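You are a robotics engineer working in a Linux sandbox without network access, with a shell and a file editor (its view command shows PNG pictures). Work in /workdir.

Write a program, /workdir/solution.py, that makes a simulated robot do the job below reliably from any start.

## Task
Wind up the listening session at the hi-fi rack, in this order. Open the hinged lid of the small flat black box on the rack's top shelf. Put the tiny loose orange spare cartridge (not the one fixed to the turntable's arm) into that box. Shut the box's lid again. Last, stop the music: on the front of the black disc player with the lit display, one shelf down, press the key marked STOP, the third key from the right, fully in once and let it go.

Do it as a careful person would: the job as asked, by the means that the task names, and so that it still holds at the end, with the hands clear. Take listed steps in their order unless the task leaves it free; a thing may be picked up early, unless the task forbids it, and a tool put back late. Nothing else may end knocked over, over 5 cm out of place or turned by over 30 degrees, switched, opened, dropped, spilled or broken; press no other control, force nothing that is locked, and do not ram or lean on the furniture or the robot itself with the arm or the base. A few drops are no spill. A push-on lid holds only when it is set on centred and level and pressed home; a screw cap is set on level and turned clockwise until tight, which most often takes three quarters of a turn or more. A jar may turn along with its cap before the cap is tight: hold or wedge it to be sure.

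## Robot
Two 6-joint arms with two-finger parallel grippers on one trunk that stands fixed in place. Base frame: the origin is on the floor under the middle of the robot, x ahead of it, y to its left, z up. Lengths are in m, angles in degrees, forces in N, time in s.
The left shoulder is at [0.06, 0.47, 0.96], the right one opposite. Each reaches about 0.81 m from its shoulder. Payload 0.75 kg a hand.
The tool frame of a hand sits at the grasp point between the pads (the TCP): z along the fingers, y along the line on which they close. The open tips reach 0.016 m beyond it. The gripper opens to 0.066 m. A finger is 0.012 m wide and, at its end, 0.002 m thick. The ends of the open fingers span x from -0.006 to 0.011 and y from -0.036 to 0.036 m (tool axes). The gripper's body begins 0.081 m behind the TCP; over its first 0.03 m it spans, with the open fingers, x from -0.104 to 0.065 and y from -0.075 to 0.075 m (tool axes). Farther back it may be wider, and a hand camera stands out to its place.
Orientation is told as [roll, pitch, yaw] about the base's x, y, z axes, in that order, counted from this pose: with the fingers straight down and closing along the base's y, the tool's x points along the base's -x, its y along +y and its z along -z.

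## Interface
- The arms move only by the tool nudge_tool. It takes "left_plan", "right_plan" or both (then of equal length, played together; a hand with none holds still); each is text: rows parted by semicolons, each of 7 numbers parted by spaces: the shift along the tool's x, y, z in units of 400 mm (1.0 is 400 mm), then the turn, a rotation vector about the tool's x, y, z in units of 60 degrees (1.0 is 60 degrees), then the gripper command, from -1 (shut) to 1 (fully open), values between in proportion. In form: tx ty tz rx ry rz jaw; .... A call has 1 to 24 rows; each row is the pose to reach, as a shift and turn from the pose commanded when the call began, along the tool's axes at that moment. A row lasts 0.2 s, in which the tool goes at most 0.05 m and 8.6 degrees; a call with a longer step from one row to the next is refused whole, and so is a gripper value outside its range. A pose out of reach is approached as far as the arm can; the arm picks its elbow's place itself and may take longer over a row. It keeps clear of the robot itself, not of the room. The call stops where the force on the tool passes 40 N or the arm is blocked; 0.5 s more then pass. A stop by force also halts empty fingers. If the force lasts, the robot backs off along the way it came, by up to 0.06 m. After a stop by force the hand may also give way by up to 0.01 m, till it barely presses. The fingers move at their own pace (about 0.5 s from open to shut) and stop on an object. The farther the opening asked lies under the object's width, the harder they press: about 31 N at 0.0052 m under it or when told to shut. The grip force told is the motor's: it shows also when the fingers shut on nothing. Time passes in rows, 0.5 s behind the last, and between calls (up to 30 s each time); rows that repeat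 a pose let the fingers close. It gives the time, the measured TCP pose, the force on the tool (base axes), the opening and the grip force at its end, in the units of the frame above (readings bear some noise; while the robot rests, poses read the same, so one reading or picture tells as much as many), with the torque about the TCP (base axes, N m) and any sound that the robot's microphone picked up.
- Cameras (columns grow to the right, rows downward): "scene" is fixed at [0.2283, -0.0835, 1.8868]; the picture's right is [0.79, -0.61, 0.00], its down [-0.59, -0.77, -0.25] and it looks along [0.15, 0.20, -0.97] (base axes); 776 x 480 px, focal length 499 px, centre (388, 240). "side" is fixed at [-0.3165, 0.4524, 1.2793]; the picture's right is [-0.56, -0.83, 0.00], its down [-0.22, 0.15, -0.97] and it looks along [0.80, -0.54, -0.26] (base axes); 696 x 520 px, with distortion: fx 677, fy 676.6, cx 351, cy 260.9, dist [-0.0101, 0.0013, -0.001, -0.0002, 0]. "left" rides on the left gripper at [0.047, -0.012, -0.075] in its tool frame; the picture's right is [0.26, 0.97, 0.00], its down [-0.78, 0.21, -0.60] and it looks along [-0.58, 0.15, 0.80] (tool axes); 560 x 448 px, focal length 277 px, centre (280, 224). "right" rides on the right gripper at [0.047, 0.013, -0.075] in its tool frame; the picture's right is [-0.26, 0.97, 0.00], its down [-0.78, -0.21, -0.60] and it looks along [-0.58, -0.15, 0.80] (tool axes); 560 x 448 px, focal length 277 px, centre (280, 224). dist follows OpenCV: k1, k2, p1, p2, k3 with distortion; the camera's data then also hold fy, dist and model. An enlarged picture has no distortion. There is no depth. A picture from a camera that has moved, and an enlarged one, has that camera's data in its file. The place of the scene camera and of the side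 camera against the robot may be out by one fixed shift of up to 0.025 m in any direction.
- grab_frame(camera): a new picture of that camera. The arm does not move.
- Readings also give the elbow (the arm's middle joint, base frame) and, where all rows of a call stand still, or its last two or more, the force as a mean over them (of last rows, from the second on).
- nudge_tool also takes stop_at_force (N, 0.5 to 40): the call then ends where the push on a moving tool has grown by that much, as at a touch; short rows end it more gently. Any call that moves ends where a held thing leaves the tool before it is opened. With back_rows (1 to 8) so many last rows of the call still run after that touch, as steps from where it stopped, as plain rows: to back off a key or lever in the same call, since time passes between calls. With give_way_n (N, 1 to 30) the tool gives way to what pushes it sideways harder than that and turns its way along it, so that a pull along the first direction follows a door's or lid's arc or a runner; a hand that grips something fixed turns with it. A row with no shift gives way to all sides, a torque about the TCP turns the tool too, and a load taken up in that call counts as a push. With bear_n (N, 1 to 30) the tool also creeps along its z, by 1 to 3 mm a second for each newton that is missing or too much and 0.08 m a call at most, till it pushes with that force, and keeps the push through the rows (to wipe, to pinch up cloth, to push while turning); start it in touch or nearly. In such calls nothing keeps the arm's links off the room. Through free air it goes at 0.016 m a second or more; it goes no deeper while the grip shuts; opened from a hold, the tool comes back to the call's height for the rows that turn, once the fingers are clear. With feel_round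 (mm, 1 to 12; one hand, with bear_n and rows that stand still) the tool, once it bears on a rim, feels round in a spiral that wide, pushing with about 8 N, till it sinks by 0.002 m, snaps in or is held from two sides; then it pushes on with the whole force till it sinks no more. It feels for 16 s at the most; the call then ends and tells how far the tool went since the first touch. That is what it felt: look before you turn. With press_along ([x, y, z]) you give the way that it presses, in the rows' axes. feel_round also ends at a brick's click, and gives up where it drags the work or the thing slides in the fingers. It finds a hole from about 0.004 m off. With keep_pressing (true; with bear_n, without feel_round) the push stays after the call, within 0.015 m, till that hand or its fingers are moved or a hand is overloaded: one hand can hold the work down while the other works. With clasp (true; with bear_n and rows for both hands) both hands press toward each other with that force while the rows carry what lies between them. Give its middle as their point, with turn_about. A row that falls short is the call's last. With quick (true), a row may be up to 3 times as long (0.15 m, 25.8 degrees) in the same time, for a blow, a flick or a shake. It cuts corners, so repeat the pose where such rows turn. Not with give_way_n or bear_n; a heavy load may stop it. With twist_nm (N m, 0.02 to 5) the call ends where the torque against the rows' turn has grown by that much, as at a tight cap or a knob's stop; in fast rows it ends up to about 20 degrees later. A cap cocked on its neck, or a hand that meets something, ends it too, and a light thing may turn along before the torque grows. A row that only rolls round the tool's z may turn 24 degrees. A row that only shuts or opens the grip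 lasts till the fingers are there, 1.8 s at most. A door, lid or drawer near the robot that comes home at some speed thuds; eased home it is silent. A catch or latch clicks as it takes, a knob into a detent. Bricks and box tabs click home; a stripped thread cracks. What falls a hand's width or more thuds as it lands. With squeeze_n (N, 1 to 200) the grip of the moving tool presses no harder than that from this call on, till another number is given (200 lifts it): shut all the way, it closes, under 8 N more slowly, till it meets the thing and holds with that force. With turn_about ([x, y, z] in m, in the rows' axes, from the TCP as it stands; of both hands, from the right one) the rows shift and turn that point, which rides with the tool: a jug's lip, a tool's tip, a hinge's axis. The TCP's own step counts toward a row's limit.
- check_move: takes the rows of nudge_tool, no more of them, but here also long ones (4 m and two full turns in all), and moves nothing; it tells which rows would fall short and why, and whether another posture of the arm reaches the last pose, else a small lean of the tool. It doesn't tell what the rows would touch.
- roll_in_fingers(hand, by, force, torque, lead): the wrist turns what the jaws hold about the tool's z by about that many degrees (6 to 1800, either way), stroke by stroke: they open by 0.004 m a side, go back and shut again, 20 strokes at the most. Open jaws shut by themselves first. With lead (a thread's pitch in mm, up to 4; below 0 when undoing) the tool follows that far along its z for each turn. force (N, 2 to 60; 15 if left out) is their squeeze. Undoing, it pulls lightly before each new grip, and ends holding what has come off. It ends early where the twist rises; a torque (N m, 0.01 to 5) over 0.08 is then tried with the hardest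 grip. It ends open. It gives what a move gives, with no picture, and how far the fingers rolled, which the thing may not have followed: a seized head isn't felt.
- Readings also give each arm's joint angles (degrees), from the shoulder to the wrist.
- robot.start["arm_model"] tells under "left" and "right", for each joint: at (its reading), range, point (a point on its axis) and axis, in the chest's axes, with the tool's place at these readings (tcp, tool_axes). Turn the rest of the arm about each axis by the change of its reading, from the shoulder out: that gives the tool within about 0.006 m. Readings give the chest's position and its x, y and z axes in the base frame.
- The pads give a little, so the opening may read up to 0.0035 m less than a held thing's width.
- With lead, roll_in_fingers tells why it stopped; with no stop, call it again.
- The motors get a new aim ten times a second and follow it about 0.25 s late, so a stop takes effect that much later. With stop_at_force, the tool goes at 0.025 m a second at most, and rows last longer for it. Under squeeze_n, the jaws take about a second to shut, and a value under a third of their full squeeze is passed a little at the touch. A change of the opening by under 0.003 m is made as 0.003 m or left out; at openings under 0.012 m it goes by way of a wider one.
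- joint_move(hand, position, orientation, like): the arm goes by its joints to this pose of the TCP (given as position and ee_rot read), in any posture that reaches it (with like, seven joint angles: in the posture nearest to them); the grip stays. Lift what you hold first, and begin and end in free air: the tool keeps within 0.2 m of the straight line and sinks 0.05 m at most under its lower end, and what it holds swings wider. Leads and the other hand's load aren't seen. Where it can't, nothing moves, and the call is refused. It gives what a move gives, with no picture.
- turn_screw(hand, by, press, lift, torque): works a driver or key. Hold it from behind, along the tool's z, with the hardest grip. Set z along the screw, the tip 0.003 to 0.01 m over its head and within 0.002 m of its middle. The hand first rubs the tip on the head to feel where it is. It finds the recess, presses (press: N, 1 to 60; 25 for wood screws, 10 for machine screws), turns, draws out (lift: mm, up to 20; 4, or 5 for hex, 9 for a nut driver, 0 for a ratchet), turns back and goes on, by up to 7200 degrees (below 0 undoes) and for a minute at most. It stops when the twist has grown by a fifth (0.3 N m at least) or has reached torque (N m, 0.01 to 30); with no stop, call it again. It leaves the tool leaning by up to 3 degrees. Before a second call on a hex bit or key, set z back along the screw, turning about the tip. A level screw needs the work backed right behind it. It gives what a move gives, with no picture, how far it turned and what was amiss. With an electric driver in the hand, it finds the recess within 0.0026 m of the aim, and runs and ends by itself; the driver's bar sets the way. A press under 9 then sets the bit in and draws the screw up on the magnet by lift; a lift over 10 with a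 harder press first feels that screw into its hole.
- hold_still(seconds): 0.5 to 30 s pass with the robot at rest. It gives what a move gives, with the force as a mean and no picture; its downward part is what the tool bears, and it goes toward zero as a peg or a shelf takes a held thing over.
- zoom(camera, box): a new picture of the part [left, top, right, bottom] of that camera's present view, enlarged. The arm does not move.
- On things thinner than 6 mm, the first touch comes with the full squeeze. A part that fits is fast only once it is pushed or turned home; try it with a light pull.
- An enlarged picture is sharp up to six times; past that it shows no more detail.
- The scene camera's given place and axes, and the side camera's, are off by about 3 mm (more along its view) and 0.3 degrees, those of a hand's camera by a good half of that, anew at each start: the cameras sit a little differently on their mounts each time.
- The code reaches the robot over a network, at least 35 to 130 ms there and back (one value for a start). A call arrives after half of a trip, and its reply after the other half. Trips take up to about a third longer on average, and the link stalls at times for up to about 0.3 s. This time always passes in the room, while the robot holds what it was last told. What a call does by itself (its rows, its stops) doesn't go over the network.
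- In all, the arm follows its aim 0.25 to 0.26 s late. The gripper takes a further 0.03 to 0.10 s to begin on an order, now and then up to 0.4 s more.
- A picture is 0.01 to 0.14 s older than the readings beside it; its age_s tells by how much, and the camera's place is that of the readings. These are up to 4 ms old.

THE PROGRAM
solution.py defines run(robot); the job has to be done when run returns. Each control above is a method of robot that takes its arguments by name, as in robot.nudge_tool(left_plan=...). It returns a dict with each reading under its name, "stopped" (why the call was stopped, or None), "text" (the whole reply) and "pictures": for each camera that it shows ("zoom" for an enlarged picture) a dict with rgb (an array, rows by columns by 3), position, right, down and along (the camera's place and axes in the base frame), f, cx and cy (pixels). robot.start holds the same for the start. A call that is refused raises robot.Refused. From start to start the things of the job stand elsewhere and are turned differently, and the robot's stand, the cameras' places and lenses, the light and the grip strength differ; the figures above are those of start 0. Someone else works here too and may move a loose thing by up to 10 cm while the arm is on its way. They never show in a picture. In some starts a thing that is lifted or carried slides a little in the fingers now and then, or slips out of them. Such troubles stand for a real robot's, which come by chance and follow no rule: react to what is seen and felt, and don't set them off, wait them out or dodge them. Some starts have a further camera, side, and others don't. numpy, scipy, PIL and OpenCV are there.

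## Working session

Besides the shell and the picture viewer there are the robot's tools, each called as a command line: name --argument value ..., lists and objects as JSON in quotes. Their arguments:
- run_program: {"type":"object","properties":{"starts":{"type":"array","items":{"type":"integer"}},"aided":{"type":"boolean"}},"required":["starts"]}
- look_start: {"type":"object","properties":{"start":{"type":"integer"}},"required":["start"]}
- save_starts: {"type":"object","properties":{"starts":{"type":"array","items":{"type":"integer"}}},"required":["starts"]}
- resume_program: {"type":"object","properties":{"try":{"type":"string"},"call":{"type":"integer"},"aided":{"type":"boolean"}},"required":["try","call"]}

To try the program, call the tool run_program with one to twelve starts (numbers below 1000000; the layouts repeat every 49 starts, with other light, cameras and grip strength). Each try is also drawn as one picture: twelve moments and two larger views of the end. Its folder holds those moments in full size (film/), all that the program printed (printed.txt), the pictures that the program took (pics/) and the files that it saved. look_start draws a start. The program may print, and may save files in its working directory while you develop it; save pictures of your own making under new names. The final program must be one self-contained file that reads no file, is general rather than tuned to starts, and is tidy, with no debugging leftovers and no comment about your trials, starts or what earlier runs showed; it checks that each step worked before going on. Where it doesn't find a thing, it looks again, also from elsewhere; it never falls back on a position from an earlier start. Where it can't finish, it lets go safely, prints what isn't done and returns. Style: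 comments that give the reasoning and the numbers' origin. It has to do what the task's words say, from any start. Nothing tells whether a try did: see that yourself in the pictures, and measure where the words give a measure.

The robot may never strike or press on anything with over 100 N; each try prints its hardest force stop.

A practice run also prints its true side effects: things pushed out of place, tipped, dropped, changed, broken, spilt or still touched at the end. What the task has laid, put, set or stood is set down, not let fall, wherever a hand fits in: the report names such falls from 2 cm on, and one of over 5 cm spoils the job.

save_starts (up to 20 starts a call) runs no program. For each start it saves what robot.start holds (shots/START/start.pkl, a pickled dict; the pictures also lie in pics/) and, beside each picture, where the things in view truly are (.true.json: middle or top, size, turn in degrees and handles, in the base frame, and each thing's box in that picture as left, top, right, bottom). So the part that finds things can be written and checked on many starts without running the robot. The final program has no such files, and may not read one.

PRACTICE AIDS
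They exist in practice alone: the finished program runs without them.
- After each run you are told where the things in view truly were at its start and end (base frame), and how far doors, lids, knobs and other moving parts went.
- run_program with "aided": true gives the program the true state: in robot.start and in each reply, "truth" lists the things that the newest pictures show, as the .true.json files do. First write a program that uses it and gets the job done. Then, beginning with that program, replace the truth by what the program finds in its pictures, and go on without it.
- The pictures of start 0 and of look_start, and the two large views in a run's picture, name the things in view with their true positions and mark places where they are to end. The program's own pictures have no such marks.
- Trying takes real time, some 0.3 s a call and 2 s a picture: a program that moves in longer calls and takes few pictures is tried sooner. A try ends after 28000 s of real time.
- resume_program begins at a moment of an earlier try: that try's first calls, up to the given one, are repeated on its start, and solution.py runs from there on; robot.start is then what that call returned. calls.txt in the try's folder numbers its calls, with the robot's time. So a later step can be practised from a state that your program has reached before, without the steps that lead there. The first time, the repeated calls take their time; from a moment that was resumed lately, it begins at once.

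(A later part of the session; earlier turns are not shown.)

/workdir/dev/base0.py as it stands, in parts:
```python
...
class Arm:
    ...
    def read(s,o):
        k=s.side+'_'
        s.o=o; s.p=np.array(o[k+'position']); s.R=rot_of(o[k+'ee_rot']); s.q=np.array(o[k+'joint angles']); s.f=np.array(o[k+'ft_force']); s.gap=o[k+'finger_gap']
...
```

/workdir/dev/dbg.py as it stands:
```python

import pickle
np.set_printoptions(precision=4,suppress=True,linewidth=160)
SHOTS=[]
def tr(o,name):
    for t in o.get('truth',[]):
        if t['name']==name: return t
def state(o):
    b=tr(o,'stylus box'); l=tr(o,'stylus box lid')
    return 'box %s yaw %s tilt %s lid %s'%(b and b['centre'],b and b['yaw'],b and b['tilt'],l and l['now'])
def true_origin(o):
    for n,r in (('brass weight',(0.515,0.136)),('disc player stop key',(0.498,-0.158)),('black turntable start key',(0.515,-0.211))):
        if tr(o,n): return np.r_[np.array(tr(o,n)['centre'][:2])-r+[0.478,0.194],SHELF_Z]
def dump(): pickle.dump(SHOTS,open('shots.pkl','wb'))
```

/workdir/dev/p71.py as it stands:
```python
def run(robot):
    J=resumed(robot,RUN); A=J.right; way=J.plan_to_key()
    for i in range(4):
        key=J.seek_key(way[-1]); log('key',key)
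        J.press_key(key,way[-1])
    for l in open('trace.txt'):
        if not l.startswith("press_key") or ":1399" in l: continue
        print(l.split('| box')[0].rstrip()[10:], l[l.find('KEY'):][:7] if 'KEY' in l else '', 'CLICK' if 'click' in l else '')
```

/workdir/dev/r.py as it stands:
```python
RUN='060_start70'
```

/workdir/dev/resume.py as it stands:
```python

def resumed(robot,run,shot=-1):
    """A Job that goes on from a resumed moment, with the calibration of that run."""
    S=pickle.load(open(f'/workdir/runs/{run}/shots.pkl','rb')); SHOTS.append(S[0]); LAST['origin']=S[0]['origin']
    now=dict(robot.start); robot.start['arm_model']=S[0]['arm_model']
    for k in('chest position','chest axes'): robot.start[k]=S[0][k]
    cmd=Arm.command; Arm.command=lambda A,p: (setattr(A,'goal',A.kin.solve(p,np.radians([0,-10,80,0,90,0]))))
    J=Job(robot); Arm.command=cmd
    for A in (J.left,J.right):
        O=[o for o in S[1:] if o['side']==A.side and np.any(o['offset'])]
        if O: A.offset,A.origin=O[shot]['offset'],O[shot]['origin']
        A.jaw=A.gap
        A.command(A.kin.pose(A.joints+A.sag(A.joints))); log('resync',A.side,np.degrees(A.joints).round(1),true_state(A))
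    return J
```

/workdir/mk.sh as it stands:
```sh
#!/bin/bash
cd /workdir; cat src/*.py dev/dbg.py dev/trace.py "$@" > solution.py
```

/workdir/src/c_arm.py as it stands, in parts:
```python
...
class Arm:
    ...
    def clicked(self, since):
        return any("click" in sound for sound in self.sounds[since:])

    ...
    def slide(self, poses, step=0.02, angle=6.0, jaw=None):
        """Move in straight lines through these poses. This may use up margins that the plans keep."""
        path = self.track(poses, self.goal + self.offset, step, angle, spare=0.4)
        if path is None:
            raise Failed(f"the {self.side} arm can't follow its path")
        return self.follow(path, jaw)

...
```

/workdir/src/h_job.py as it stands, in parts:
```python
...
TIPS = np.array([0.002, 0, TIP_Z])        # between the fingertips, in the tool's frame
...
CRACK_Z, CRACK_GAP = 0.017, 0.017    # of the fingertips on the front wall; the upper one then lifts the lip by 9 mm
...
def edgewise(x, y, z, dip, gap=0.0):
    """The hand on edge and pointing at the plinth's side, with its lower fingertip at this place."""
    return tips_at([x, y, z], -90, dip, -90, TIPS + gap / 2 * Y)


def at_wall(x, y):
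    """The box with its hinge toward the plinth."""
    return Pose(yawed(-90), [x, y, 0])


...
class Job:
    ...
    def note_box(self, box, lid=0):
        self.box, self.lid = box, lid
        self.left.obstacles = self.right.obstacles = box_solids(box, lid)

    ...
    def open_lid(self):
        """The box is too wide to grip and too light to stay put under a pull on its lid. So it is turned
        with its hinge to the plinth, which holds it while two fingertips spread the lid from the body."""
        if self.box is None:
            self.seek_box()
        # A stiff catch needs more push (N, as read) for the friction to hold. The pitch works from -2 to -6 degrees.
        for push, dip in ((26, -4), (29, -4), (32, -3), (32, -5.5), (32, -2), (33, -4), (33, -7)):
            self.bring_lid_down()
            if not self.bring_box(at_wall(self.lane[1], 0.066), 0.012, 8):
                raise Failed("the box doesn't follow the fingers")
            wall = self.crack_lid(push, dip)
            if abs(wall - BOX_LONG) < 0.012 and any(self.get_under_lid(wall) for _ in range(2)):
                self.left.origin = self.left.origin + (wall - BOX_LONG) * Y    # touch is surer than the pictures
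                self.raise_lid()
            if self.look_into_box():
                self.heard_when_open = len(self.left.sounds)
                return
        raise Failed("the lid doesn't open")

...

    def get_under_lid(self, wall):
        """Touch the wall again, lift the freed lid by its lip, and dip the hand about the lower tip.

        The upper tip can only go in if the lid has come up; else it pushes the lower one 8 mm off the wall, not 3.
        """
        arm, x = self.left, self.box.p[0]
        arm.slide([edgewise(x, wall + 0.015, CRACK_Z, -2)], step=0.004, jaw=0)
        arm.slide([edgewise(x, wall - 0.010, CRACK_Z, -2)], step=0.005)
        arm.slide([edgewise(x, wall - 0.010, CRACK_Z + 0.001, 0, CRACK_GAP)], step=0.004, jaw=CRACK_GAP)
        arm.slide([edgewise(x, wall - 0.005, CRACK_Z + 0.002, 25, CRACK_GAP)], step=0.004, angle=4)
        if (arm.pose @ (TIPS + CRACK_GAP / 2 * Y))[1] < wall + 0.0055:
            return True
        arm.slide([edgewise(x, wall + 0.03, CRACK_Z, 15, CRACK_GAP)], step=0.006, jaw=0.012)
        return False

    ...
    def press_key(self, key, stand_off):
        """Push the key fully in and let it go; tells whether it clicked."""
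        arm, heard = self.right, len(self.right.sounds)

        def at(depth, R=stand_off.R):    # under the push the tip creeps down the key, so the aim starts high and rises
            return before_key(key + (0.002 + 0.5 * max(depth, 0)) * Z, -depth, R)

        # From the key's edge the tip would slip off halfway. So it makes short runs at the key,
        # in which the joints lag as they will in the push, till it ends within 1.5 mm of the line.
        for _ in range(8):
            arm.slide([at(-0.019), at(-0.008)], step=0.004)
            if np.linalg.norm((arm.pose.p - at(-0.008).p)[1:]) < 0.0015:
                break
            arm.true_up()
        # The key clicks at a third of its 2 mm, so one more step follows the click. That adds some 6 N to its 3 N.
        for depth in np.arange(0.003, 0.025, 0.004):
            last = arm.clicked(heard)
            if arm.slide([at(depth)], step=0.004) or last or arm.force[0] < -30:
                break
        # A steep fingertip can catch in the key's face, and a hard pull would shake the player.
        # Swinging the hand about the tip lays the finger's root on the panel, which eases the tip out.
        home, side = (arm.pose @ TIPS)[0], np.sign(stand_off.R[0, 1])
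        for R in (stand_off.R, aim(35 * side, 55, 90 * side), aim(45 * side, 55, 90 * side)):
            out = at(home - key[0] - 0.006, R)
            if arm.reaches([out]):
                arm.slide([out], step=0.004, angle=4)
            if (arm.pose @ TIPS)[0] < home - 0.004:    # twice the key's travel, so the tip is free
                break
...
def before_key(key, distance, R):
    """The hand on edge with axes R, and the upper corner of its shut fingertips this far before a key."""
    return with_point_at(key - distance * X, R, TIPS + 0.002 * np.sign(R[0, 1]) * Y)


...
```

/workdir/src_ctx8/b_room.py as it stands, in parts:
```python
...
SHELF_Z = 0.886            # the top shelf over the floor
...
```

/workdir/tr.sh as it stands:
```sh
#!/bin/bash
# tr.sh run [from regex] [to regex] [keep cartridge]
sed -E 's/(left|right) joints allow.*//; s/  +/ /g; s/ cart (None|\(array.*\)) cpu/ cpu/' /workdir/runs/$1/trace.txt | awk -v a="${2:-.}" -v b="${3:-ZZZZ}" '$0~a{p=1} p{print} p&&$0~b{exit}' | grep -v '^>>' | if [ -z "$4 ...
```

resume_program --try "060_start70" --call 164 --aided true

```text
start 70: the program ran to its end; ended at 408 s after 36 calls; force stops 0; side effects: none; picture: runs/063_start70/film.png
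truly, at the start (base frame, m): stylus box lid middle [0.329, 0.195, 0.916], turned to -0.0 degrees (shut 0.0, open 105.0); spare cartridge middle [0.304, -0.172, 0.893], turned -166.0 degrees; stylus box middle [0.33, 0.195, 0.899], turned -90.0 degrees; disc player stop key middle [0.348, -0.208, 0.701], slid to -0.0 (shut 0.0, open 0.002); brass weight middle [0.365, 0.086, 0.986], turned -90.0 degrees; black turntable start key middle [0.365, -0.261, 0.98], slid to -0.0 (shut 0.0, open 0.002); black turntable speed key middle [0.365, -0.221, 0.98], slid to -0.0 (shut 0.0, open 0.002); black turntable cue lever middle [0.582, -0.276, 0.985], turned to -0.0 degrees (shut 0.0, open 50.0); record middle [0.54, -0.046, 0.995], turned -90.0 degrees; black turntable platter middle [0.54, -0.046, 0.981], turned to -0.0 degrees (shut 0.0, open 360.0); turntable lid middle [0.521, -0.096, 1.028], turned to -0.0 degrees (shut 0.0, open 75.0); fir cone middle [0.401, -0.828, 0.967], turned -96.0 degrees; black turntable arm tube middle [0.636, -0.246, 1.022], turned to -0.1 degrees (shut 0.0, open 14.0); fir cone middle [0.39, -0.015, 0.791], turned -86.0 degrees; black turntable tonearm middle [0.643, -0.246, 1.016], turned to -0.0 degrees (shut 0.0, open 51.0); black turntable middle [0.527, -0.096, 0.952], turned -90.0 degrees
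truly, at the end (base frame, m): stylus box lid middle [0.334, 0.189, 0.916], turned to -0.0 degrees (shut 0.0, open 105.0); spare cartridge middle [0.323, 0.198, 0.899], turned -27.0 degrees; stylus box middle [0.335, 0.189, 0.899], turned -87.0 degrees; disc player stop key middle [0.348, -0.208, 0.701], slid to -0.0 (shut 0.0, open 0.002); disc player back key middle [0.348, -0.248, 0.701], slid to -0.0 (shut 0.0, open 0.002); disc player pause key middle [0.348, -0.17, 0.701], slid to -0.0 (shut 0.0, open 0.002); disc player next key middle [0.348, -0.284, 0.701], slid to -0.0 (shut 0.0, open 0.002); disc player play key middle [0.348, -0.13, 0.701], slid to -0.0 (shut 0.0, open 0.002); fir cone middle [0.4, -0.19, 0.789], turned -88.0 degrees; disc player open key middle [0.348, -0.08, 0.701], slid to -0.0 (shut 0.0, open 0.002); fir cone middle [0.39, -0.015, 0.791], turned -86.0 degrees; disc player middle [0.525, -0.1, 0.698], turned -90.0 degrees; disc tray middle [0.441, 0.025, 0.726], slid to 0.0 (shut 0.0, open 0.15); black turntable speed key middle [0.365, -0.221, 0.98], slid to -0.0 (shut 0.0, open 0.002); black turntable start key middle [0.365, -0.261, 0.98], slid to -0.0 (shut 0.0, open 0.002); disc player power key middle [0.348, 0.085, 0.675], slid to -0.0 (shut 0.0, open 0.002)
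truly, parts that move: stylus box lid turns from 0 (shut) to 105 (open) degrees: -0 at the start, -0 to 90 on the way, -0 at the end; disc player stop key slides from 0 (shut) to 2 (open) mm: -0 at the start, -0 to 2 on the way, -0 at the end; black turntable start key slides from 0 (shut) to 2 (open) mm: -0 at the start, -0 to -0 on the way, -0 at the end; black turntable speed key slides from 0 (shut) to 2 (open) mm: -0 at the start, -0 to -0 on the way, -0 at the end; black turntable cue lever turns from 0 (shut) to 50 (open) degrees: -0 at the start, -0 to -0 on the way, -0 at the end; black turntable platter turns from 0 (shut) to 360 (open) degrees: -0 at the start, -0 to -0 on the way, 0 at the end; turntable lid turns from 0 (shut) to 75 (open) degrees: -0 at the start, -0 to -0 on the way, -0 at the end; black turntable arm tube turns from 0 (shut) to 14 (open) degrees: -0.1 at the start, -0.1 to -0.1 on the way, -0.1 at the end
1406   r n4  t365 tip 18 -354 -181 h0 d58 g0 f -5 -5 4  
1406   r n3  t366 tip 20 -353 -180 h0 d58 g0 f -6 -1 -7 KEY 1.0 CLICK
1406   r n3  t367 tip 21 -354 -180 h0 d58 g0 f -9 -2 0 KEY 2.0 
1414   r n5  t369 tip 20 -354 -180 h0 d57 g0 f 19 7 -1  
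1414   r n10 t371 tip 14 -351 -180 h-34 d54 g0 f -3 -10 6  
1417   r n11 t374 tip -2 -356 -187 h0 d57 g0 f 2 9 -11  
1406   r n4  t380 tip 19 -353 -180 h0 d57 g0 f -7 -6 7  
1406   r n3  t381 tip 20 -353 -180 h0 d58 g0 f -7 -2 -1 KEY 1.5 CLICK
1406   r n3  t383 tip 21 -353 -180 h0 d58 g0 f -11 -2 -1 KEY 2.0 
1414   r n5  t384 tip 15 -353 -181 h0 d57 g0 f 3 3 4  
1417   r n4  t386 tip 0 -353 -187 h0 d57 g0 f 3 2 4  
1406   r n4  t392 tip 19 -353 -180 h0 d57 g0 f -7 -7 7  
1406   r n3  t393 tip 21 -352 -180 h0 d58 g0 f -9 -6 0 KEY 2.0 CLICK
1406   r n3  t394 tip 22 -352 -180 h0 d58 g0 f -13 0 0 KEY 2.0 
1414   r n5  t396 tip 15 -353 -181 h0 d57 g0 f 3 2 3  
1417   r n4  t397 tip 0 -355 -185 h0 d57 g0 f 3 2 4  
1406   r n4  t403 tip 19 -354 -180 h0 d57 g0 f -5 -6 5  
1406   r n3  t404 tip 20 -354 -180 h0 d58 g0 f -3 2 -9 KEY 1.3 CLICK
1406   r n3  t405 tip 21 -354 -179 h0 d58 g0 f -9 -1 -2 KEY 2.0 
1414   r n5  t407 tip 15 -355 -180 h0 d57 g0 f 3 2 4  
1417   r n4  t408 tip -1 -354 -184 h0 d57 g0 f 3 3 3
```

```bash
cd /workdir; python3 - <<'EOF'
p='src/h_job.py'; s=open(p).read()
old=s[s.index("        def at(depth, R=stand_off.R):"):s.index("        # From the key's edge")]
new='''        def at(depth, R=stand_off.R):    # under the push a flat hand's tip creeps down, so its aim starts high and rises
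            rise = stand_off.R[0, 2] ** 2 * (0.0025 + 0.6 * max(depth, 0))
            return before_key(key + rise * Z, -depth, R)

'''
s=s.replace(old,new)
old=s[s.index("        # The key clicks at a third"):s.index("        # A steep fingertip can catch")]
new='''        for depth in np.arange(0.003, 0.024, 0.004):    # the arm gives 0.5 to 1.5 N a millimetre, the key takes some 3 N
            if arm.slide([at(depth)], step=0.004) or arm.force[0] < -30:
                break
            if arm.clicked(heard):    # that is at a third of its 2 mm
                arm.slide([at(depth + 0.006)], step=0.004)
                break
'''
s=s.replace(old,new)
open(p,'w').write(s)
EOF
sed -i 's/or ":1399" in l/or ":1400" in l/' dev/p71.py
echo "RUN='060_start70'" > dev/r.py; ./mk.sh dev/resume.py dev/r.py dev/p71.py
```

```text
(no output)
```

resume_program --try "060_start70" --call 164 --aided true

```text
start 70: the program ran to its end; ended at 417 s after 41 calls; force stops 0; side effects: none; picture: runs/064_start70/film.png
truly, at the start (base frame, m): stylus box lid middle [0.329, 0.195, 0.916], turned to -0.0 degrees (shut 0.0, open 105.0); spare cartridge middle [0.304, -0.172, 0.893], turned -166.0 degrees; stylus box middle [0.33, 0.195, 0.899], turned -90.0 degrees; disc player stop key middle [0.348, -0.208, 0.701], slid to -0.0 (shut 0.0, open 0.002); brass weight middle [0.365, 0.086, 0.986], turned -90.0 degrees; black turntable start key middle [0.365, -0.261, 0.98], slid to -0.0 (shut 0.0, open 0.002); black turntable speed key middle [0.365, -0.221, 0.98], slid to -0.0 (shut 0.0, open 0.002); black turntable cue lever middle [0.582, -0.276, 0.985], turned to -0.0 degrees (shut 0.0, open 50.0); record middle [0.54, -0.046, 0.995], turned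 -90.0 degrees; black turntable platter middle [0.54, -0.046, 0.981], turned to -0.0 degrees (shut 0.0, open 360.0); turntable lid middle [0.521, -0.096, 1.028], turned to -0.0 degrees (shut 0.0, open 75.0); fir cone middle [0.401, -0.828, 0.967], turned -96.0 degrees; black turntable arm tube middle [0.636, -0.246, 1.022], turned to -0.1 degrees (shut 0.0, open 14.0); fir cone middle [0.39, -0.015, 0.791], turned -86.0 degrees; black turntable tonearm middle [0.643, -0.246, 1.016], turned to -0.0 degrees (shut 0.0, open 51.0); black turntable middle [0.527, -0.096, 0.952], turned -90.0 degrees
truly, at the end (base frame, m): stylus box lid middle [0.334, 0.189, 0.916], turned to -0.0 degrees (shut 0.0, open 105.0); stylus box middle [0.335, 0.189, 0.899], turned -87.0 degrees; disc player stop key middle [0.348, -0.208, 0.701], slid to -0.0 (shut 0.0, open 0.002); disc player back key middle [0.348, -0.248, 0.701], slid to -0.0 (shut 0.0, open 0.002); disc player pause key middle [0.348, -0.17, 0.701], slid to -0.0 (shut 0.0, open 0.002); disc player play key middle [0.348, -0.13, 0.701], slid to -0.0 (shut 0.0, open 0.002); fir cone middle [0.4, -0.19, 0.789], turned -88.0 degrees; disc player open key middle [0.348, -0.08, 0.701], slid to -0.0 (shut 0.0, open 0.002); fir cone middle [0.39, -0.015, 0.791], turned -86.0 degrees; disc player middle [0.525, -0.1, 0.698], turned -90.0 degrees; disc tray middle [0.441, 0.025, 0.726], slid to 0.0 (shut 0.0, open 0.15); black turntable speed key middle [0.365, -0.221, 0.98], slid to -0.0 (shut 0.0, open 0.002); black turntable start key middle [0.365, -0.261, 0.98], slid to -0.0 (shut 0.0, open 0.002); disc player power key middle [0.348, 0.085, 0.675], slid to -0.0 (shut 0.0, open 0.002); audio converter middle [0.475, -0.102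, 0.439], turned -90.0 degrees; black turntable middle [0.527, -0.096, 0.952], turned -90.0 degrees
truly, parts that move: stylus box lid turns from 0 (shut) to 105 (open) degrees: -0 at the start, -0 to -0 on the way, -0 at the end; disc player stop key slides from 0 (shut) to 2 (open) mm: -0 at the start, -0 to 2 on the way, -0 at the end; black turntable start key slides from 0 (shut) to 2 (open) mm: -0 at the start, -0 to -0 on the way, -0 at the end; black turntable speed key slides from 0 (shut) to 2 (open) mm: -0 at the start, -0 to -0 on the way, -0 at the end; black turntable cue lever turns from 0 (shut) to 50 (open) degrees: -0 at the start, -0 to -0 on the way, -0 at the end; black turntable platter turns from 0 (shut) to 360 (open) degrees: -0 at the start, -0 to -0 on the way, 0 at the end; turntable lid turns from 0 (shut) to 75 (open) degrees: -0 at the start, -0 to -0 on the way, -0 at the end; black turntable arm tube turns from 0 (shut) to 14 (open) degrees: -0.1 at the start, -0.1 to -0.1 on the way, -0.1 at the end
1405   r n4  t366 tip 19 -352 -181 h0 d58 g0 f -7 -6 6  
1405   r n3  t367 tip 21 -352 -181 h0 d58 g0 f -10 -8 9 KEY 2.0 CLICK
1408   r n3  t368 tip 21 -351 -182 h0 d58 g0 f -19 -9 10 KEY 2.0 
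1416   r n5  t370 tip 13 -353 -182 h0 d57 g0 f 5 5 -9  
1419   r n4  t371 tip -1 -353 -185 h0 d57 g0 f 4 1 3  
1405   r n4  t381 tip 18 -353 -183 h0 d58 g0 f -7 -6 8  
1405   r n3  t382 tip 21 -353 -182 h0 d58 g0 f -10 -7 9 KEY 2.0 CLICK
1408   r n3  t383 tip 21 -352 -184 h0 d59 g0 f -18 -10 12 KEY 2.0 
1416   r n5  t385 tip 14 -356 -185 h0 d58 g0 f 6 6 -9  
1419   r n4  t386 tip -1 -356 -187 h0 d58 g0 f 3 2 2  
1405   r n4  t396 tip 19 -355 -181 h0 d58 g0 f -6 -6 6  
1405   r n3  t397 tip 21 -355 -182 h0 d58 g0 f -9 -7 6 KEY 1.6 CLICK
1408   r n3  t398 tip 21 -354 -183 h0 d59 g0 f -18 -8 12 KEY 2.0 
1416   r n5  t400 tip 15 -356 -183 h0 d58 g0 f 5 5 -8  
1419   r n4  t402 tip -1 -356 -185 h0 d58 g0 f 3 1 2  
1405   r n4  t411 tip 18 -353 -182 h0 d58 g0 f -6 -7 7  
1405   r n3  t413 tip 20 -353 -183 h0 d58 g0 f -8 -7 6 KEY 1.2 CLICK
1408   r n3  t414 tip 21 -353 -183 h0 d58 g0 f -16 -8 12 KEY 2.0 
1416   r n5  t415 tip 13 -356 -184 h-1 d58 g0 f 5 6 -8  
1419   r n4  t417 tip -1 -357 -189 h0 d58 g0 f 3 1 3
```

```bash
cd /workdir; ./tr.sh 060_start73 'crack_lid:' '<< open_lid' | grep -v -E '^(hover|stroke|feel|tour|<< hover|<< look)' | cut -c1-130 | head -70; ./sm.sh 060
```

```text
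crack_lid:1074 l n27 t122 tip 47 164 16 h-89 d-3 g0 f 2 -1 4 | box 41 73 13 y-96 t0 lid -0.0 
crack_lid:1075 l n4 t123 tip 48 143 16 h-90 d-3 g0 f -11 2 6 | box 41 73 13 y-96 t0 lid -0.0 
crack_lid:1079 l n8 t126 tip 50 116 17 h-89 d-3 g0 f -13 13 5 | box 48 60 13 y-90 t1 lid -0.0 
crack_lid:1079 l n2 t127 tip 51 116 17 h-89 d-4 g0 f 5 13 -4 | box 49 60 13 y-90 t1 lid -0.0 
crack_lid:1079 l n2 t128 tip 51 116 17 h-88 d-4 g0 f 6 18 -6 | box 49 60 13 y-90 t1 lid -0.0 
crack_lid:1079 l n2 t129 tip 51 116 17 h-88 d-4 g0 f 6 21 -6 | box 49 60 14 y-90 t1 lid -0.0 
crack_lid:1079 l n2 t130 tip 51 116 17 h-87 d-4 g0 f 5 25 -6 | box 49 60 14 y-90 t1 lid -0.0 
crack_lid:1079 l n2 t131 tip 52 116 17 h-87 d-4 g0 f 3 30 -4 | box 50 60 14 y-90 t1 lid -0.0 
crack_lid:1088 l n4 t132 tip 54 116 25 h-86 d-4 g21 f 8 25 -5 | box 51 59 16 y-90 t4 lid 5.9 
crack_lid:1091 l n8 t135 tip 46 138 26 h-90 d-4 g23 f -8 0 0 | box 42 61 13 y-90 t0 lid 4.4 
<< crack_lid 0.11585117614344098 box [48. 71. 0.] -96 lid 0 cpu 0.3
get_under:1100 l n4 t136 tip 47 131 17 h-90 d-2 g0 f -7 3 5 | box 42 61 13 y-90 t0 lid 4.4 
get_under:1101 l n6 t138 tip 52 116 16 h-89 d-2 g0 f -14 17 6 | box 47 60 14 y-90 t1 lid 2.6 
get_under:1102 l n4 t139 tip 53 116 19 h-88 d0 g16 f 14 7 -12 | box 48 60 17 y-90 t1 lid 2.6 
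get_under:1103 l n8 t142 tip 53 119 20 h-89 d25 g15 f 2 11 -8 | box 48 60 14 y-90 t1 lid 3.3 
get_under:1106 l n8 t144 tip 46 142 25 h-90 d15 g11 f 1 -1 4 | box 45 62 13 y-88 t0 lid 5.8 
<< get_under_lid False box [48. 71. 0.] -96 lid 0 cpu 0.1
get_under:1100 l n6 t146 tip 48 131 18 h-89 d-2 g0 f -11 3 6 | box 45 62 13 y-88 t0 lid 5.8 
get_under:1101 l n7 t148 tip 53 116 18 h-89 d-1 g0 f -12 17 6 | box 48 60 14 y-90 t1 lid 2.6 
get_under:1102 l n4 t149 tip 53 116 18 h-88 d0 g16 f 11 8 -12 | box 49 60 17 y-90 t0 lid 2.5 
get_under:1103 l n8 t152 tip 52 119 20 h-89 d25 g16 f 0 12 -7 | box 48 60 14 y-90 t1 lid 3.3 
get_under:1106 l n8 t154 tip 45 143 25 h-90 d15 g11 f 2 -2 3 | box 45 61 13 y-89 t0 lid 5.6 
<< get_under_lid False box [48. 71. 0.] -96 lid 0 cpu 0.1
crack_lid:1074 l n34 t190 tip 46 166 16 h-90 d-3 g0 f 2 0 3 | box 40 75 13 y-89 t0 lid 2.6 
crack_lid:1075 l n4 t192 tip 47 145 17 h-89 d-3 g0 f -10 3 6 | box 40 75 13 y-89 t0 lid 2.6 
crack_lid:1079 l n8 t194 tip 48 116 17 h-89 d-4 g0 f -14 14 7 | box 41 60 13 y-90 t1 lid 2.6 
crack_lid:1079 l n2 t195 tip 49 116 17 h-88 d-4 g0 f 3 12 -3 | box 42 60 14 y-90 t1 lid 2.6 
crack_lid:1079 l n2 t196 tip 49 116 16 h-88 d-4 g0 f 8 16 -6 | box 42 60 14 y-90 t1 lid 2.5 
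crack_lid:1079 l n2 t197 tip 50 116 16 h-88 d-4 g0 f 7 20 -6 | box 42 60 14 y-90 t1 lid 2.5 
crack_lid:1079 l n2 t198 tip 50 116 16 h-87 d-4 g0 f 6 25 -5 | box 42 60 14 y-90 t1 lid 2.5 
crack_lid:1079 l n2 t200 tip 50 116 16 h-87 d-4 g0 f 5 29 -5 | box 43 60 14 y-90 t1 lid 2.5 
crack_lid:1088 l n4 t201 tip 52 117 26 h-86 d-4 g21 f 7 28 -6 | box 44 60 15 y-90 t2 lid 6.8 
crack_lid:1091 l n8 t203 tip 44 137 25 h-90 d-3 g23 f -6 0 0 | box 34 61 13 y-90 t0 lid 4.1 
<< crack_lid 0.11583029881185872 box [46. 72. 0.] -90 lid 0 cpu 0.3
get_under:1100 l n4 t205 tip 46 130 17 h-90 d-2 g0 f -10 3 6 | box 34 61 13 y-90 t0 lid 4.1 
get_under:1101 l n6 t206 tip 50 116 17 h-89 d-1 g0 f -12 18 6 | box 38 60 14 y-90 t1 lid 2.6 
get_under:1102 l n4 t208 tip 52 116 18 h-88 d0 g16 f 14 8 -12 | box 38 60 17 y-90 t1 lid 2.6 
get_under:1103 l n8 t210 tip 51 119 20 h-89 d25 g16 f 0 12 -8 | box 38 60 14 y-90 t2 lid 4.2 
get_under:1106 l n8 t212 tip 44 143 25 h-90 d15 g11 f -2 -1 4 | box 34 61 13 y-89 t0 lid 5.4 
<< get_under_lid False box [46. 72. 0.] -90 lid 0 cpu 0.1
get_under:1100 l n6 t214 tip 46 131 17 h-90 d-1 g0 f -10 2 6 | box 34 61 13 y-89 t0 lid 5.4 
get_under:1101 l n7 t217 tip 50 116 17 h-89 d-1 g0 f -16 18 7 | box 38 60 14 y-90 t1 lid 2.6 
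get_under:1102 l n4 t218 tip 52 116 19 h-88 d0 g17 f 11 7 -10 | box 39 59 15 y-90 t3 lid 3.1 
get_under:1103 l n8 t220 tip 50 115 22 h-89 d25 g16 f 0 9 -8 | box 37 60 15 y-90 t2 lid 7.3 
<< get_under_lid True box [46. 72. 0.] -90 lid 0 cpu 0.1
raise_lid:1115 l n4 t222 tip 52 125 24 h-89 d35 g28 f 2 13 -4 | box 39 60 15 y-90 t2 lid 10.8 
raise_lid:1116 l n3 t223 tip 45 111 36 h-90 d35 g44 f -3 1 -5 | box 41 63 13 y-90 t0 lid 27.5 
raise_lid:1117 l n6 t225 tip 44 114 51 h-91 d35 g44 f 0 -2 -8 | box 41 63 13 y-90 t0 lid 30.3 
raise_lid:1118 l n9 t228 tip 45 67 71 h-90 d33 g44 f -12 7 1 | box 41 65 13 y-90 t0 lid 55.4 
raise_lid:1119 l n13 t231 tip 48 14 60 h-90 d36 g18 f -13 15 1 | box 41 67 13 y-90 t0 lid 90.0 
raise_lid:1121 l n7 t233 tip 43 104 98 h-90 d30 g19 f 14 -6 -2 | box 41 67 13 y-90 t0 lid 90.0 
<< raise_lid box [46. 68. 0.] -90 lid 90 cpu 0.1
<< open_lid box [44. 68. -0.] -90 lid 89.0 cpu 9.9
== 060_start49 [-1.5  4.5 -2.5] Done.
seek_box h(-2,73,0) h(47,90,-17) h(2,87,-48) h(50,80,-89) h(54,65,-89) crack 116/3.4 get_under+ raise(53,67,90) plan_relay pick+ carry pick+ carry lower(51,68,26) press(51,67,0) h(51,67,-89) h(5,73,-39) h(51,71,1) h(-2,69,0) press_key+
== 060_start52 [ 8.5  3.5 -2. ] Done.
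seek_box h(2,51,0) h(46,93,-16) h(-1,90,-39) h(51,89,-66) h(52,69,-97) crack 117/3.0 get_under+ raise(58,67,90) pick+ carry lower(59,67,26) press(59,66,0) h(59,66,-90) h(0,74,-42) h(46,76,-4) h(7,49,-5) press_key+
== 060_start53 [-9.5 -5.5 -3. ] Done.
seek_box h(2,51,0) h(44,86,-21) h(-2,80,-53) h(48,74,-88) h(53,61,-88) crack 122/3.4 get_under+ raise(51,67,90) pick- plan_relay pick+ carry pick+ carry lower(52,67,27) press(54,66,0) h(54,66,-90) h(-3,77,-46) h(42,78,-13) h(7,53,0) press_key+
== 060_start55 [ 1.5  4.  -3. ] Done.
seek_box h(-26,62,13) h(49,92,-6) h(1,87,-31) h(50,88,-55) h(57,65,-99) h(54,65,-93) crack 118/3.0 get_under+ raise(55,67,90) pick+ carry lower(55,67,26) press(58,65,0) h(58,65,-90) h(3,74,-41) h(49,77,-4) h(-26,61,13) press_key+
== 060_start56 [ 1.5 -2.  -2.5] Done.
seek_box h(33,65,-13) h(-2,88,-36) h(50,81,-70) h(53,64,-92) crack 121/3.4 get_under+ raise(57,67,90) pick+ carry lower(57,67,27) press(60,63,0) h(60,63,-89) h(0,78,-44) h(30,70,-13) press_key+
== 060_start58 [ 3.5  2.5 -2.5] Done.
seek_box h(17,75,-176) h(48,77,-140) h(4,75,-92) h(57,62,-92) crack 120/3.4 get_under- get_under+ raise(62,67,90) pick+ carry lower(62,67,27) press(64,64,0) h(64,64,-90) h(5,79,-130) h(50,86,-152) h(15,82,-166) h(14,79,-171) press_key+
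== 060_start68 [ 0.5 -3.  -2.5] Done.
seek_box h(2,51,0) h(47,89,-21) h(1,83,-55) h(54,66,-95) crack 121/3.4 get_under- get_under+ raise(63,67,90) pick+ carry lower(63,67,25) press(64,65,0) h(64,65,-90) h(1,77,-41) h(48,77,-1) h(6,51,-1) press_key+
== 060_start69 [ 3.5  7.  -4.5] Done.
seek_box h(53,56,173) h(7,74,-136) h(58,72,-86) crack 117/3.4 get_under+ raise(55,67,90) pick+ carry lower(54,67,27) press(54,66,0) h(54,66,-90) h(6,77,-129) h(50,85,-149) h(9,83,-169) h(61,54,177) press_key+
== 060_start70 [-1.   2.5 -4. ] Done.
seek_box h(2,51,0) h(46,85,-24) h(3,79,-61) h(57,66,-88) crack 119/4.0 get_under+ raise(58,67,90) pick+ carry lower(59,67,26) press(62,65,0) h(62,65,-89) h(5,74,-47) h(50,74,-6) h(7,45,3) !thread(lean 7) !thread(lean 17) !thread(lean 29) press_key+
== 060_start73 [-3.5  5.   1. ] Done.
seek_box h(2,51,0) h(38,87,-21) h(-4,86,-54) h(41,73,-96) crack 115/4.4 get_under- get_under- h(45,61,-89) h(40,75,-89) crack 115/4.1 get_under- get_under+ raise(41,67,90) plan_relay pick- seek_cartridge pick+ carry plan_relay pick+ carry pick+ carry lower(42,67,25) press(44,63,0) h(44,63,-90) h(-6,77,-50) h(35,80,-28) h(-4,52,-11) h(0,50,-4) press_key+
```

```bash
cd /workdir; python3 - <<'EOF'
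p='src/h_job.py'; s=open(p).read()
s=s.replace("any(self.get_under_lid(wall) for _ in range(2))","any(self.get_under_lid(wall, dip) for dip in (0, -3))")
s=s.replace("def get_under_lid(self, wall):","def get_under_lid(self, wall, dip):")
s=s.replace("edgewise(x, wall + 0.015, CRACK_Z, -2)","edgewise(x, wall + 0.015, CRACK_Z, dip - 2)").replace("edgewise(x, wall - 0.010, CRACK_Z, -2)","edgewise(x, wall - 0.010, CRACK_Z, dip - 2)").replace("CRACK_Z + 0.001, 0, CRACK_GAP)","CRACK_Z + 0.001, dip, CRACK_GAP)")
open(p,'w').write(s)
EOF
for r in 060_start73 060_start58 060_start68; do t=$(grep -m1 -B1 '<< crack_lid' runs/$r/trace.txt | head -1 | grep -o ' t[0-9]* tip' | tr -dc 0-9); grep -m1 '<< crack_lid' runs/$r/trace.txt | cut -c1-80; awk -v t=$t '$2>t-1.5 && $2<t+1.5' runs/$r/calls.txt; done
cat > dev/p72.py <<'EOF'
def run(robot):
    J=resumed(robot,RUN,SH); A=J.left; x,wall=XW; J.note_box(at_wall(x,0.061)); out=[]
    for dip in (0,-1.5,-3,-4.5,1.5)*3:
        A.way=np.zeros(6); sl=A.slide; S=[]
        def s2(*a,**k):
            r=sl(*a,**k); S.append('%.1f/%d'%(tr(A.reply,'stylus box lid')['now'],round(1000*(tr(A.reply,'stylus box')['centre'][2]-SHELF_Z)))); return r
        A.slide=s2; ok=J.get_under_lid(wall,dip); A.slide=sl
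        y=(A.pose @ (TIPS + CRACK_GAP / 2 * Y))[1]
        if ok: A.slide([edgewise(x, wall + 0.03, CRACK_Z, 15, CRACK_GAP)], step=0.006, jaw=0.012)
        out.append((dip,ok,S[2:4]))
    for o in sorted(out,key=lambda o:o[0]): print(*o)
EOF
python3 - <<'EOF'
import pickle
for r in ('060_start73','060_start58','060_start68'):
    S=pickle.load(open(f'/workdir/runs/{r}/shots.pkl','rb')); O=[o for o in S[1:] if o['side']=='left' and o['offset'].any()]
    print([(i,o['who'][:5],((o['origin']-S[0]['origin'])*1000).round().tolist()) for i,o in enumerate(O)][:9])
EOF
```

```text
<< crack_lid 0.11585117614344098 box [48. 71.  0.] -96 lid 0 cart None cpu 0.3
67 134.6 s nudge_tool
68 136.0 s nudge_tool
<< crack_lid 0.12009897072523844 box [54. 63.  0.] -92 lid 0 cart None cpu 0.3
66 124.5 s nudge_tool
<< crack_lid 0.12139682419055738 box [53. 67.  0.] -95 lid 0 cart None cpu 0.2
68 128.2 s nudge_tool
[(0, 'tour:', [-3.0, 5.0, 1.0]), (1, 'hover', [-3.0, 5.0, 1.0]), (2, 'hover', [-3.0, 5.0, 1.0]), (3, 'hover', [-3.0, 5.0, 1.0]), (4, 'hover', [-3.0, 5.0, 1.0]), (5, 'tour:', [-3.0, 5.0, 1.0]), (6, 'hover', [-3.0, 5.0, 1.0]), (7, 'hover', [-3.0, 5.0, 3.0]), (8, 'tour:', [-3.0, 1.0, 3.0])]
[(0, 'tour:', [4.0, 3.0, -2.0]), (1, 'hover', [4.0, 3.0, -2.0]), (2, 'hover', [4.0, 3.0, -2.0]), (3, 'hover', [4.0, 3.0, -3.0]), (4, 'hover', [4.0, 3.0, -2.0]), (5, 'tour:', [4.0, 3.0, -2.0]), (6, 'pick:', [4.0, 3.0, -2.0]), (7, 'tour:', [4.0, 3.0, -2.0]), (8, 'tour:', [4.0, 3.0, -2.0])]
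[(0, 'tour:', [1.0, -3.0, -2.0]), (1, 'hover', [1.0, -3.0, -2.0]), (2, 'hover', [1.0, -3.0, -0.0]), (3, 'hover', [1.0, -3.0, -0.0]), (4, 'hover', [1.0, -3.0, -0.0]), (5, 'tour:', [1.0, -2.0, -0.0]), (6, 'pick:', [1.0, -2.0, -0.0]), (7, 'tour:', [1.0, -2.0, -0.0]), (8, 'tour:', [1.0, -2.0, -0.0])]
```

```bash
cd /workdir; echo "RUN='060_start73';SH=3;XW=(0.048,0.1159)" > dev/r.py; ./mk.sh dev/resume.py dev/r.py dev/p72.py
```

```text
(no output)
```

resume_program --try "060_start73" --call 67 --aided true

```text
start 73: the program ran to its end; ended at 285 s after 77 calls; force stops 0; side effects: stylus box was pushed out of place; picture: runs/065_start73/film.png
truly, at the start (base frame, m): stylus box lid middle [0.429, 0.095, 0.916], turned to -0.0 degrees (shut 0.0, open 105.0); spare cartridge middle [0.406, -0.305, 0.893], turned -2.0 degrees; stylus box middle [0.43, 0.095, 0.899], turned -90.0 degrees; disc player stop key middle [0.448, -0.308, 0.701], slid to -0.0 (shut 0.0, open 0.002); brass weight middle [0.465, -0.014, 0.986], turned -90.0 degrees; black turntable speed key middle [0.465, -0.321, 0.98], slid to -0.0 (shut 0.0, open 0.002); black turntable start key middle [0.465, -0.361, 0.98], slid to -0.0 (shut 0.0, open 0.002); turntable lid middle [0.621, -0.196, 1.028], turned to -0.0 degrees (shut 0.0, open 75.0); record middle [0.64, -0.146, 0.995], turned -90.0 degrees; black turntable platter middle [0.64, -0.146, 0.981], turned to -0.0 degrees (shut 0.0, open 360.0); fir cone middle [0.49, -0.115, 0.791], turned -86.0 degrees; black turntable middle [0.627, -0.196, 0.952], turned -90.0 degrees
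truly, at the end (base frame, m): stylus box lid middle [0.496, 0.105, 0.922], turned to 6.3 degrees (shut 0.0, open 105.0); spare cartridge middle [0.406, -0.305, 0.893], turned -2.0 degrees; stylus box middle [0.496, 0.105, 0.899], turned -179.0 degrees; disc player stop key middle [0.448, -0.308, 0.701], slid to -0.0 (shut 0.0, open 0.002); brass weight middle [0.465, -0.014, 0.986], turned -90.0 degrees; disc player power key middle [0.448, -0.015, 0.675], slid to -0.0 (shut 0.0, open 0.002); black turntable start key middle [0.465, -0.361, 0.98], slid to -0.0 (shut 0.0, open 0.002); fir cone middle [0.49, -0.115, 0.791], turned -86.0 degrees; disc tray middle [0.541, -0.075, 0.726], slid to 0.0 (shut 0.0, open 0.15); black turntable speed key middle [0.465, -0.321, 0.98], slid to -0.0 (shut 0.0, open 0.002); black turntable platter middle [0.64, -0.146, 0.981], turned to 0.0 degrees (shut 0.0, open 360.0); record middle [0.64, -0.146, 0.995], turned -90.0 degrees; fir cone middle [0.545, -0.188, 0.79], turned -93.0 degrees; black turntable middle [0.627, -0.196, 0.952], turned -90.0 degrees; disc player open key middle [0.448, -0.18, 0.701], slid to -0.0 (shut 0.0, open 0.002); turntable lid middle [0.621, -0.196, 1.028], turned to -0.0 degrees (shut 0.0, open 75.0)
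truly, parts that move: stylus box lid turns from 0 (shut) to 105 (open) degrees: -0 at the start, -0 to 6.3 on the way, 6.3 at the end; disc player stop key slides from 0 (shut) to 2 (open) mm: -0 at the start, -0 to -0 on the way, -0 at the end; black turntable speed key slides from 0 (shut) to 2 (open) mm: -0 at the start, -0 to -0 on the way, -0 at the end; black turntable start key slides from 0 (shut) to 2 (open) mm: -0 at the start, -0 to -0 on the way, -0 at the end; turntable lid turns from 0 (shut) to 75 (open) degrees: -0 at the start, -0 to -0 on the way, -0 at the end; black turntable platter turns from 0 (shut) to 360 (open) degrees: -0 at the start, -0 to -0 on the way, 0 at the end; disc player power key slides from 0 (shut) to 2 (open) mm: -0 at the start, -0 to -0 on the way, -0 at the end; disc tray slides from 0 (shut) to 150 (open) mm: 0 at the start, 0 to 0 on the way, 0 at the end
-4.5 False ['2.6/20', '3.6/15']
-4.5 True ['2.6/16', '4.5/16']
-4.5 True ['2.6/21', '3.3/15']
-3 True ['2.6/16', '4.4/16']
-3 True ['2.6/15', '4.3/15']
-3 True ['2.6/16', '4.5/16']
-1.5 True ['2.6/15', '5.9/15']
-1.5 True ['2.6/16', '4.5/16']
-1.5 True ['2.6/15', '4.2/15']
0 False ['2.6/17', '3.0/14']
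0 False ['2.6/17', '3.0/14']
0 False ['2.6/17', '2.8/14']
1.5 True ['2.5/16', '5.8/13']
1.5 False ['2.5/16', '2.9/14']
1.5 True ['2.5/15', '6.0/13']
```

```bash
cd /workdir; echo "RUN='060_start68';SH=3;XW=(0.053,0.1214)" > dev/r.py; ./mk.sh dev/resume.py dev/r.py dev/p72.py
```

```text
(no output)
```

resume_program --try "060_start68" --call 68 --aided true

```text
start 68: the program crashed; ended at 129 s after 1 calls; force stops 0; side effects: stylus box was pushed out of place; picture: runs/066_start68/film.png
truly, at the start (base frame, m): stylus box lid middle [0.429, 0.245, 0.916], turned to -0.0 degrees (shut 0.0, open 105.0); spare cartridge middle [0.402, -0.073, 0.893], turned 176.0 degrees; stylus box middle [0.43, 0.245, 0.899], turned -90.0 degrees; disc player stop key middle [0.448, -0.158, 0.701], slid to -0.0 (shut 0.0, open 0.002); brass weight middle [0.465, 0.136, 0.986], turned -90.0 degrees; black turntable start key middle [0.465, -0.211, 0.98], slid to -0.0 (shut 0.0, open 0.002); black turntable speed key middle [0.465, -0.171, 0.98], slid to -0.0 (shut 0.0, open 0.002); fir cone middle [0.501, -0.778, 0.967], turned -96.0 degrees; record middle [0.64, 0.004, 0.995], turned -90.0 degrees; turntable lid middle [0.621, -0.046, 1.028], turned to -0.0 degrees (shut 0.0, open 75.0); fir cone middle [0.49, 0.035, 0.791], turned -86.0 degrees; black turntable platter middle [0.64, 0.004, 0.981], turned to -0.0 degrees (shut 0.0, open 360.0)
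truly, at the end (base frame, m): stylus box lid middle [0.487, 0.255, 0.919], turned to 3.4 degrees (shut 0.0, open 105.0); spare cartridge middle [0.402, -0.073, 0.893], turned 176.0 degrees; stylus box middle [0.487, 0.254, 0.899], turned 180.0 degrees; disc player stop key middle [0.448, -0.158, 0.701], slid to -0.0 (shut 0.0, open 0.002); brass weight middle [0.465, 0.136, 0.986], turned -90.0 degrees; disc player power key middle [0.448, 0.135, 0.675], slid to -0.0 (shut 0.0, open 0.002); fir cone middle [0.49, 0.035, 0.791], turned -86.0 degrees; disc tray middle [0.541, 0.075, 0.726], slid to 0.0 (shut 0.0, open 0.15); black turntable platter middle [0.64, 0.004, 0.981], turned to -0.0 degrees (shut 0.0, open 360.0); record middle [0.64, 0.004, 0.995], turned -90.0 degrees; fir cone middle [0.545, -0.038, 0.79], turned -93.0 degrees; black turntable start key middle [0.465, -0.211, 0.98], slid to -0.0 (shut 0.0, open 0.002); black turntable middle [0.627, -0.046, 0.952], turned -90.0 degrees; turntable lid middle [0.621, -0.046, 1.028], turned to -0.0 degrees (shut 0.0, open 75.0); disc player open key middle [0.448, -0.03, 0.701], slid to -0.0 (shut 0.0, open 0.002); black turntable speed key middle [0.465, -0.171, 0.98], slid to -0.0 (shut 0.0, open 0.002)
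truly, parts that move: stylus box lid turns from 0 (shut) to 105 (open) degrees: -0 at the start, -0 to 4.9 on the way, 3.4 at the end; disc player stop key slides from 0 (shut) to 2 (open) mm: -0 at the start, -0 to -0 on the way, -0 at the end; black turntable start key slides from 0 (shut) to 2 (open) mm: -0 at the start, -0 to -0 on the way, -0 at the end; black turntable speed key slides from 0 (shut) to 2 (open) mm: -0 at the start, -0 to -0 on the way, -0 at the end; turntable lid turns from 0 (shut) to 75 (open) degrees: -0 at the start, -0 to -0 on the way, -0 at the end; black turntable platter turns from 0 (shut) to 360 (open) degrees: -0 at the start, -0 to -0 on the way, -0 at the end; disc tray slides from 0 (shut) to 150 (open) mm: 0 at the start, 0 to 0 on the way, 0 at the end; disc player open key slides from 0 (shut) to 2 (open) mm: -0 at the start, -0 to -0 on the way, -0 at the end
Traceback (most recent call last):
  File "solution.py", line 1672, in run
    J=resumed(robot,RUN,SH); A=J.left; x,wall=XW; J.note_box(at_wall(x,0.061)); out=[]
  File "solution.py", line 1666, in resumed
    if O: A.offset,A.origin=O[shot]['offset'],O[shot]['origin']
                            ~^^^^^^
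IndexError: list index out of range
```

```bash
cd /workdir; sed -i "s/if O: A.offset,A.origin=O\[shot\]\['offset'\],O\[shot\]\['origin'\]/if O: o=O[min(shot,len(O)-1)]; A.offset,A.origin=o['offset'],o['origin']/" dev/resume.py; ./mk.sh dev/resume.py dev/r.py dev/p72.py; for d in runs/060_* runs/057_*; do ./tr.sh $(basename $d) 'get_under' '<< get_under' | awk 'NR==3||NR==4' | sed -E 's/^get_under:[0-9]* l n[0-9]* t[0-9]* //' | tr '\n' '#' | cut -c1-170; echo; done
```

```text
tip 56 117 22 h-88 d0 g17 f 17 10 -12 | box 52 60 16 y-90 t2 lid 2.9 #tip 54 117 24 h-89 d25 g16 f 0 7 -8 | box 51 60 15 y-90 t2 lid 7.0 #

tip 54 117 21 h-88 d0 g17 f 19 12 -13 | box 58 60 16 y-90 t1 lid 2.7 #tip 53 116 27 h-89 d24 g16 f 12 7 -5 | box 57 61 14 y-90 t1 lid 8.7 #

tip 58 123 17 h-88 d0 g16 f 16 7 -11 | box 50 60 17 y-90 t0 lid 2.5 #tip 57 122 21 h-89 d25 g16 f 0 6 -7 | box 49 60 13 y-90 t0 lid 4.9 #

tip 50 119 19 h-88 d0 g17 f 7 10 -10 | box 56 60 15 y-90 t2 lid 2.6 #tip 49 118 23 h-89 d24 g16 f 6 5 -6 | box 54 61 15 y-90 t3 lid 5.6 #

tip 56 122 19 h-88 d0 g16 f 10 11 -13 | box 57 60 19 y-90 t1 lid 2.5 #tip 55 120 25 h-89 d25 g16 f 0 8 -9 | box 57 60 14 y-90 t1 lid 7.6 #

tip 58 121 20 h-88 d0 g16 f 12 12 -12 | box 62 60 17 y-90 t0 lid 2.6 #tip 59 124 23 h-88 d25 g16 f 0 11 -9 | box 62 60 14 y-90 t1 lid 4.4 #

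tip 54 122 19 h-89 d0 g16 f 15 13 -13 | box 61 60 17 y-90 t0 lid 2.5 #tip 56 125 21 h-88 d25 g16 f -1 11 -8 | box 62 60 14 y-90 t1 lid 3.2 #

tip 56 119 23 h-88 d0 g16 f 12 21 -14 | box 55 60 18 y-90 t1 lid 2.5 #tip 55 116 28 h-89 d25 g16 f 12 14 -7 | box 55 61 14 y-90 t1 lid 9.4 #

tip 56 120 19 h-88 d0 g16 f 5 20 -17 | box 58 60 18 y-90 t0 lid 2.5 #tip 57 118 24 h-89 d25 g16 f 0 13 -7 | box 58 61 13 y-90 t0 lid 7.3 #

tip 53 116 19 h-88 d0 g16 f 14 7 -12 | box 48 60 17 y-90 t1 lid 2.6 #tip 53 119 20 h-89 d25 g15 f 2 11 -8 | box 48 60 14 y-90 t1 lid 3.3 #

tip 58 118 19 h-88 d-2 g17 f -8 0 0 | box 50 59 15 y-90 t2 lid 2.6 STOP stopped in row 2 (left hand): the force on the tool passed its limit a stops so far: 1, the hardes

tip 56 118 21 h-89 d0 g16 f 15 9 -11 | box 54 60 17 y-90 t0 lid 2.6 #tip 56 117 25 h-89 d25 g16 f 0 6 -7 | box 54 61 13 y-90 t0 lid 6.7 #

tip 57 124 19 h-88 d0 g17 f 6 11 -14 | box 52 60 18 y-90 t1 lid 2.5 #tip 55 121 25 h-89 d25 g16 f 0 8 -7 | box 52 61 13 y-90 t0 lid 8.3 #

tip 54 121 23 h-88 d0 g17 f 13 21 -16 | box 53 60 17 y-90 t1 lid 2.5 #tip 53 120 28 h-88 d25 g16 f 8 12 -8 | box 53 60 15 y-90 t3 lid 9.7 #

tip 56 120 20 h-88 d0 g16 f 22 14 -12 | box 63 60 17 y-90 t0 lid 2.6 #tip 54 118 23 h-89 d24 g16 f 6 7 -6 | box 63 61 13 y-90 t0 lid 6.6 #

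tip 56 118 24 h-88 d0 g17 f 17 11 -11 | box 52 60 15 y-90 t2 lid 4.4 #tip 55 116 28 h-89 d25 g16 f -1 4 -6 | box 51 61 14 y-90 t1 lid 9.7 #

tip 51 119 21 h-89 d0 g17 f 4 19 -17 | box 55 60 19 y-90 t1 lid 2.5 #tip 52 117 26 h-89 d25 g16 f 0 12 -8 | box 55 61 13 y-90 t0 lid 7.7 #

tip 54 119 24 h-88 d0 g17 f 12 19 -14 | box 56 60 17 y-90 t1 lid 2.7 #tip 53 117 28 h-89 d25 g16 f 10 12 -5 | box 56 60 15 y-90 t3 lid 9.8 #
```

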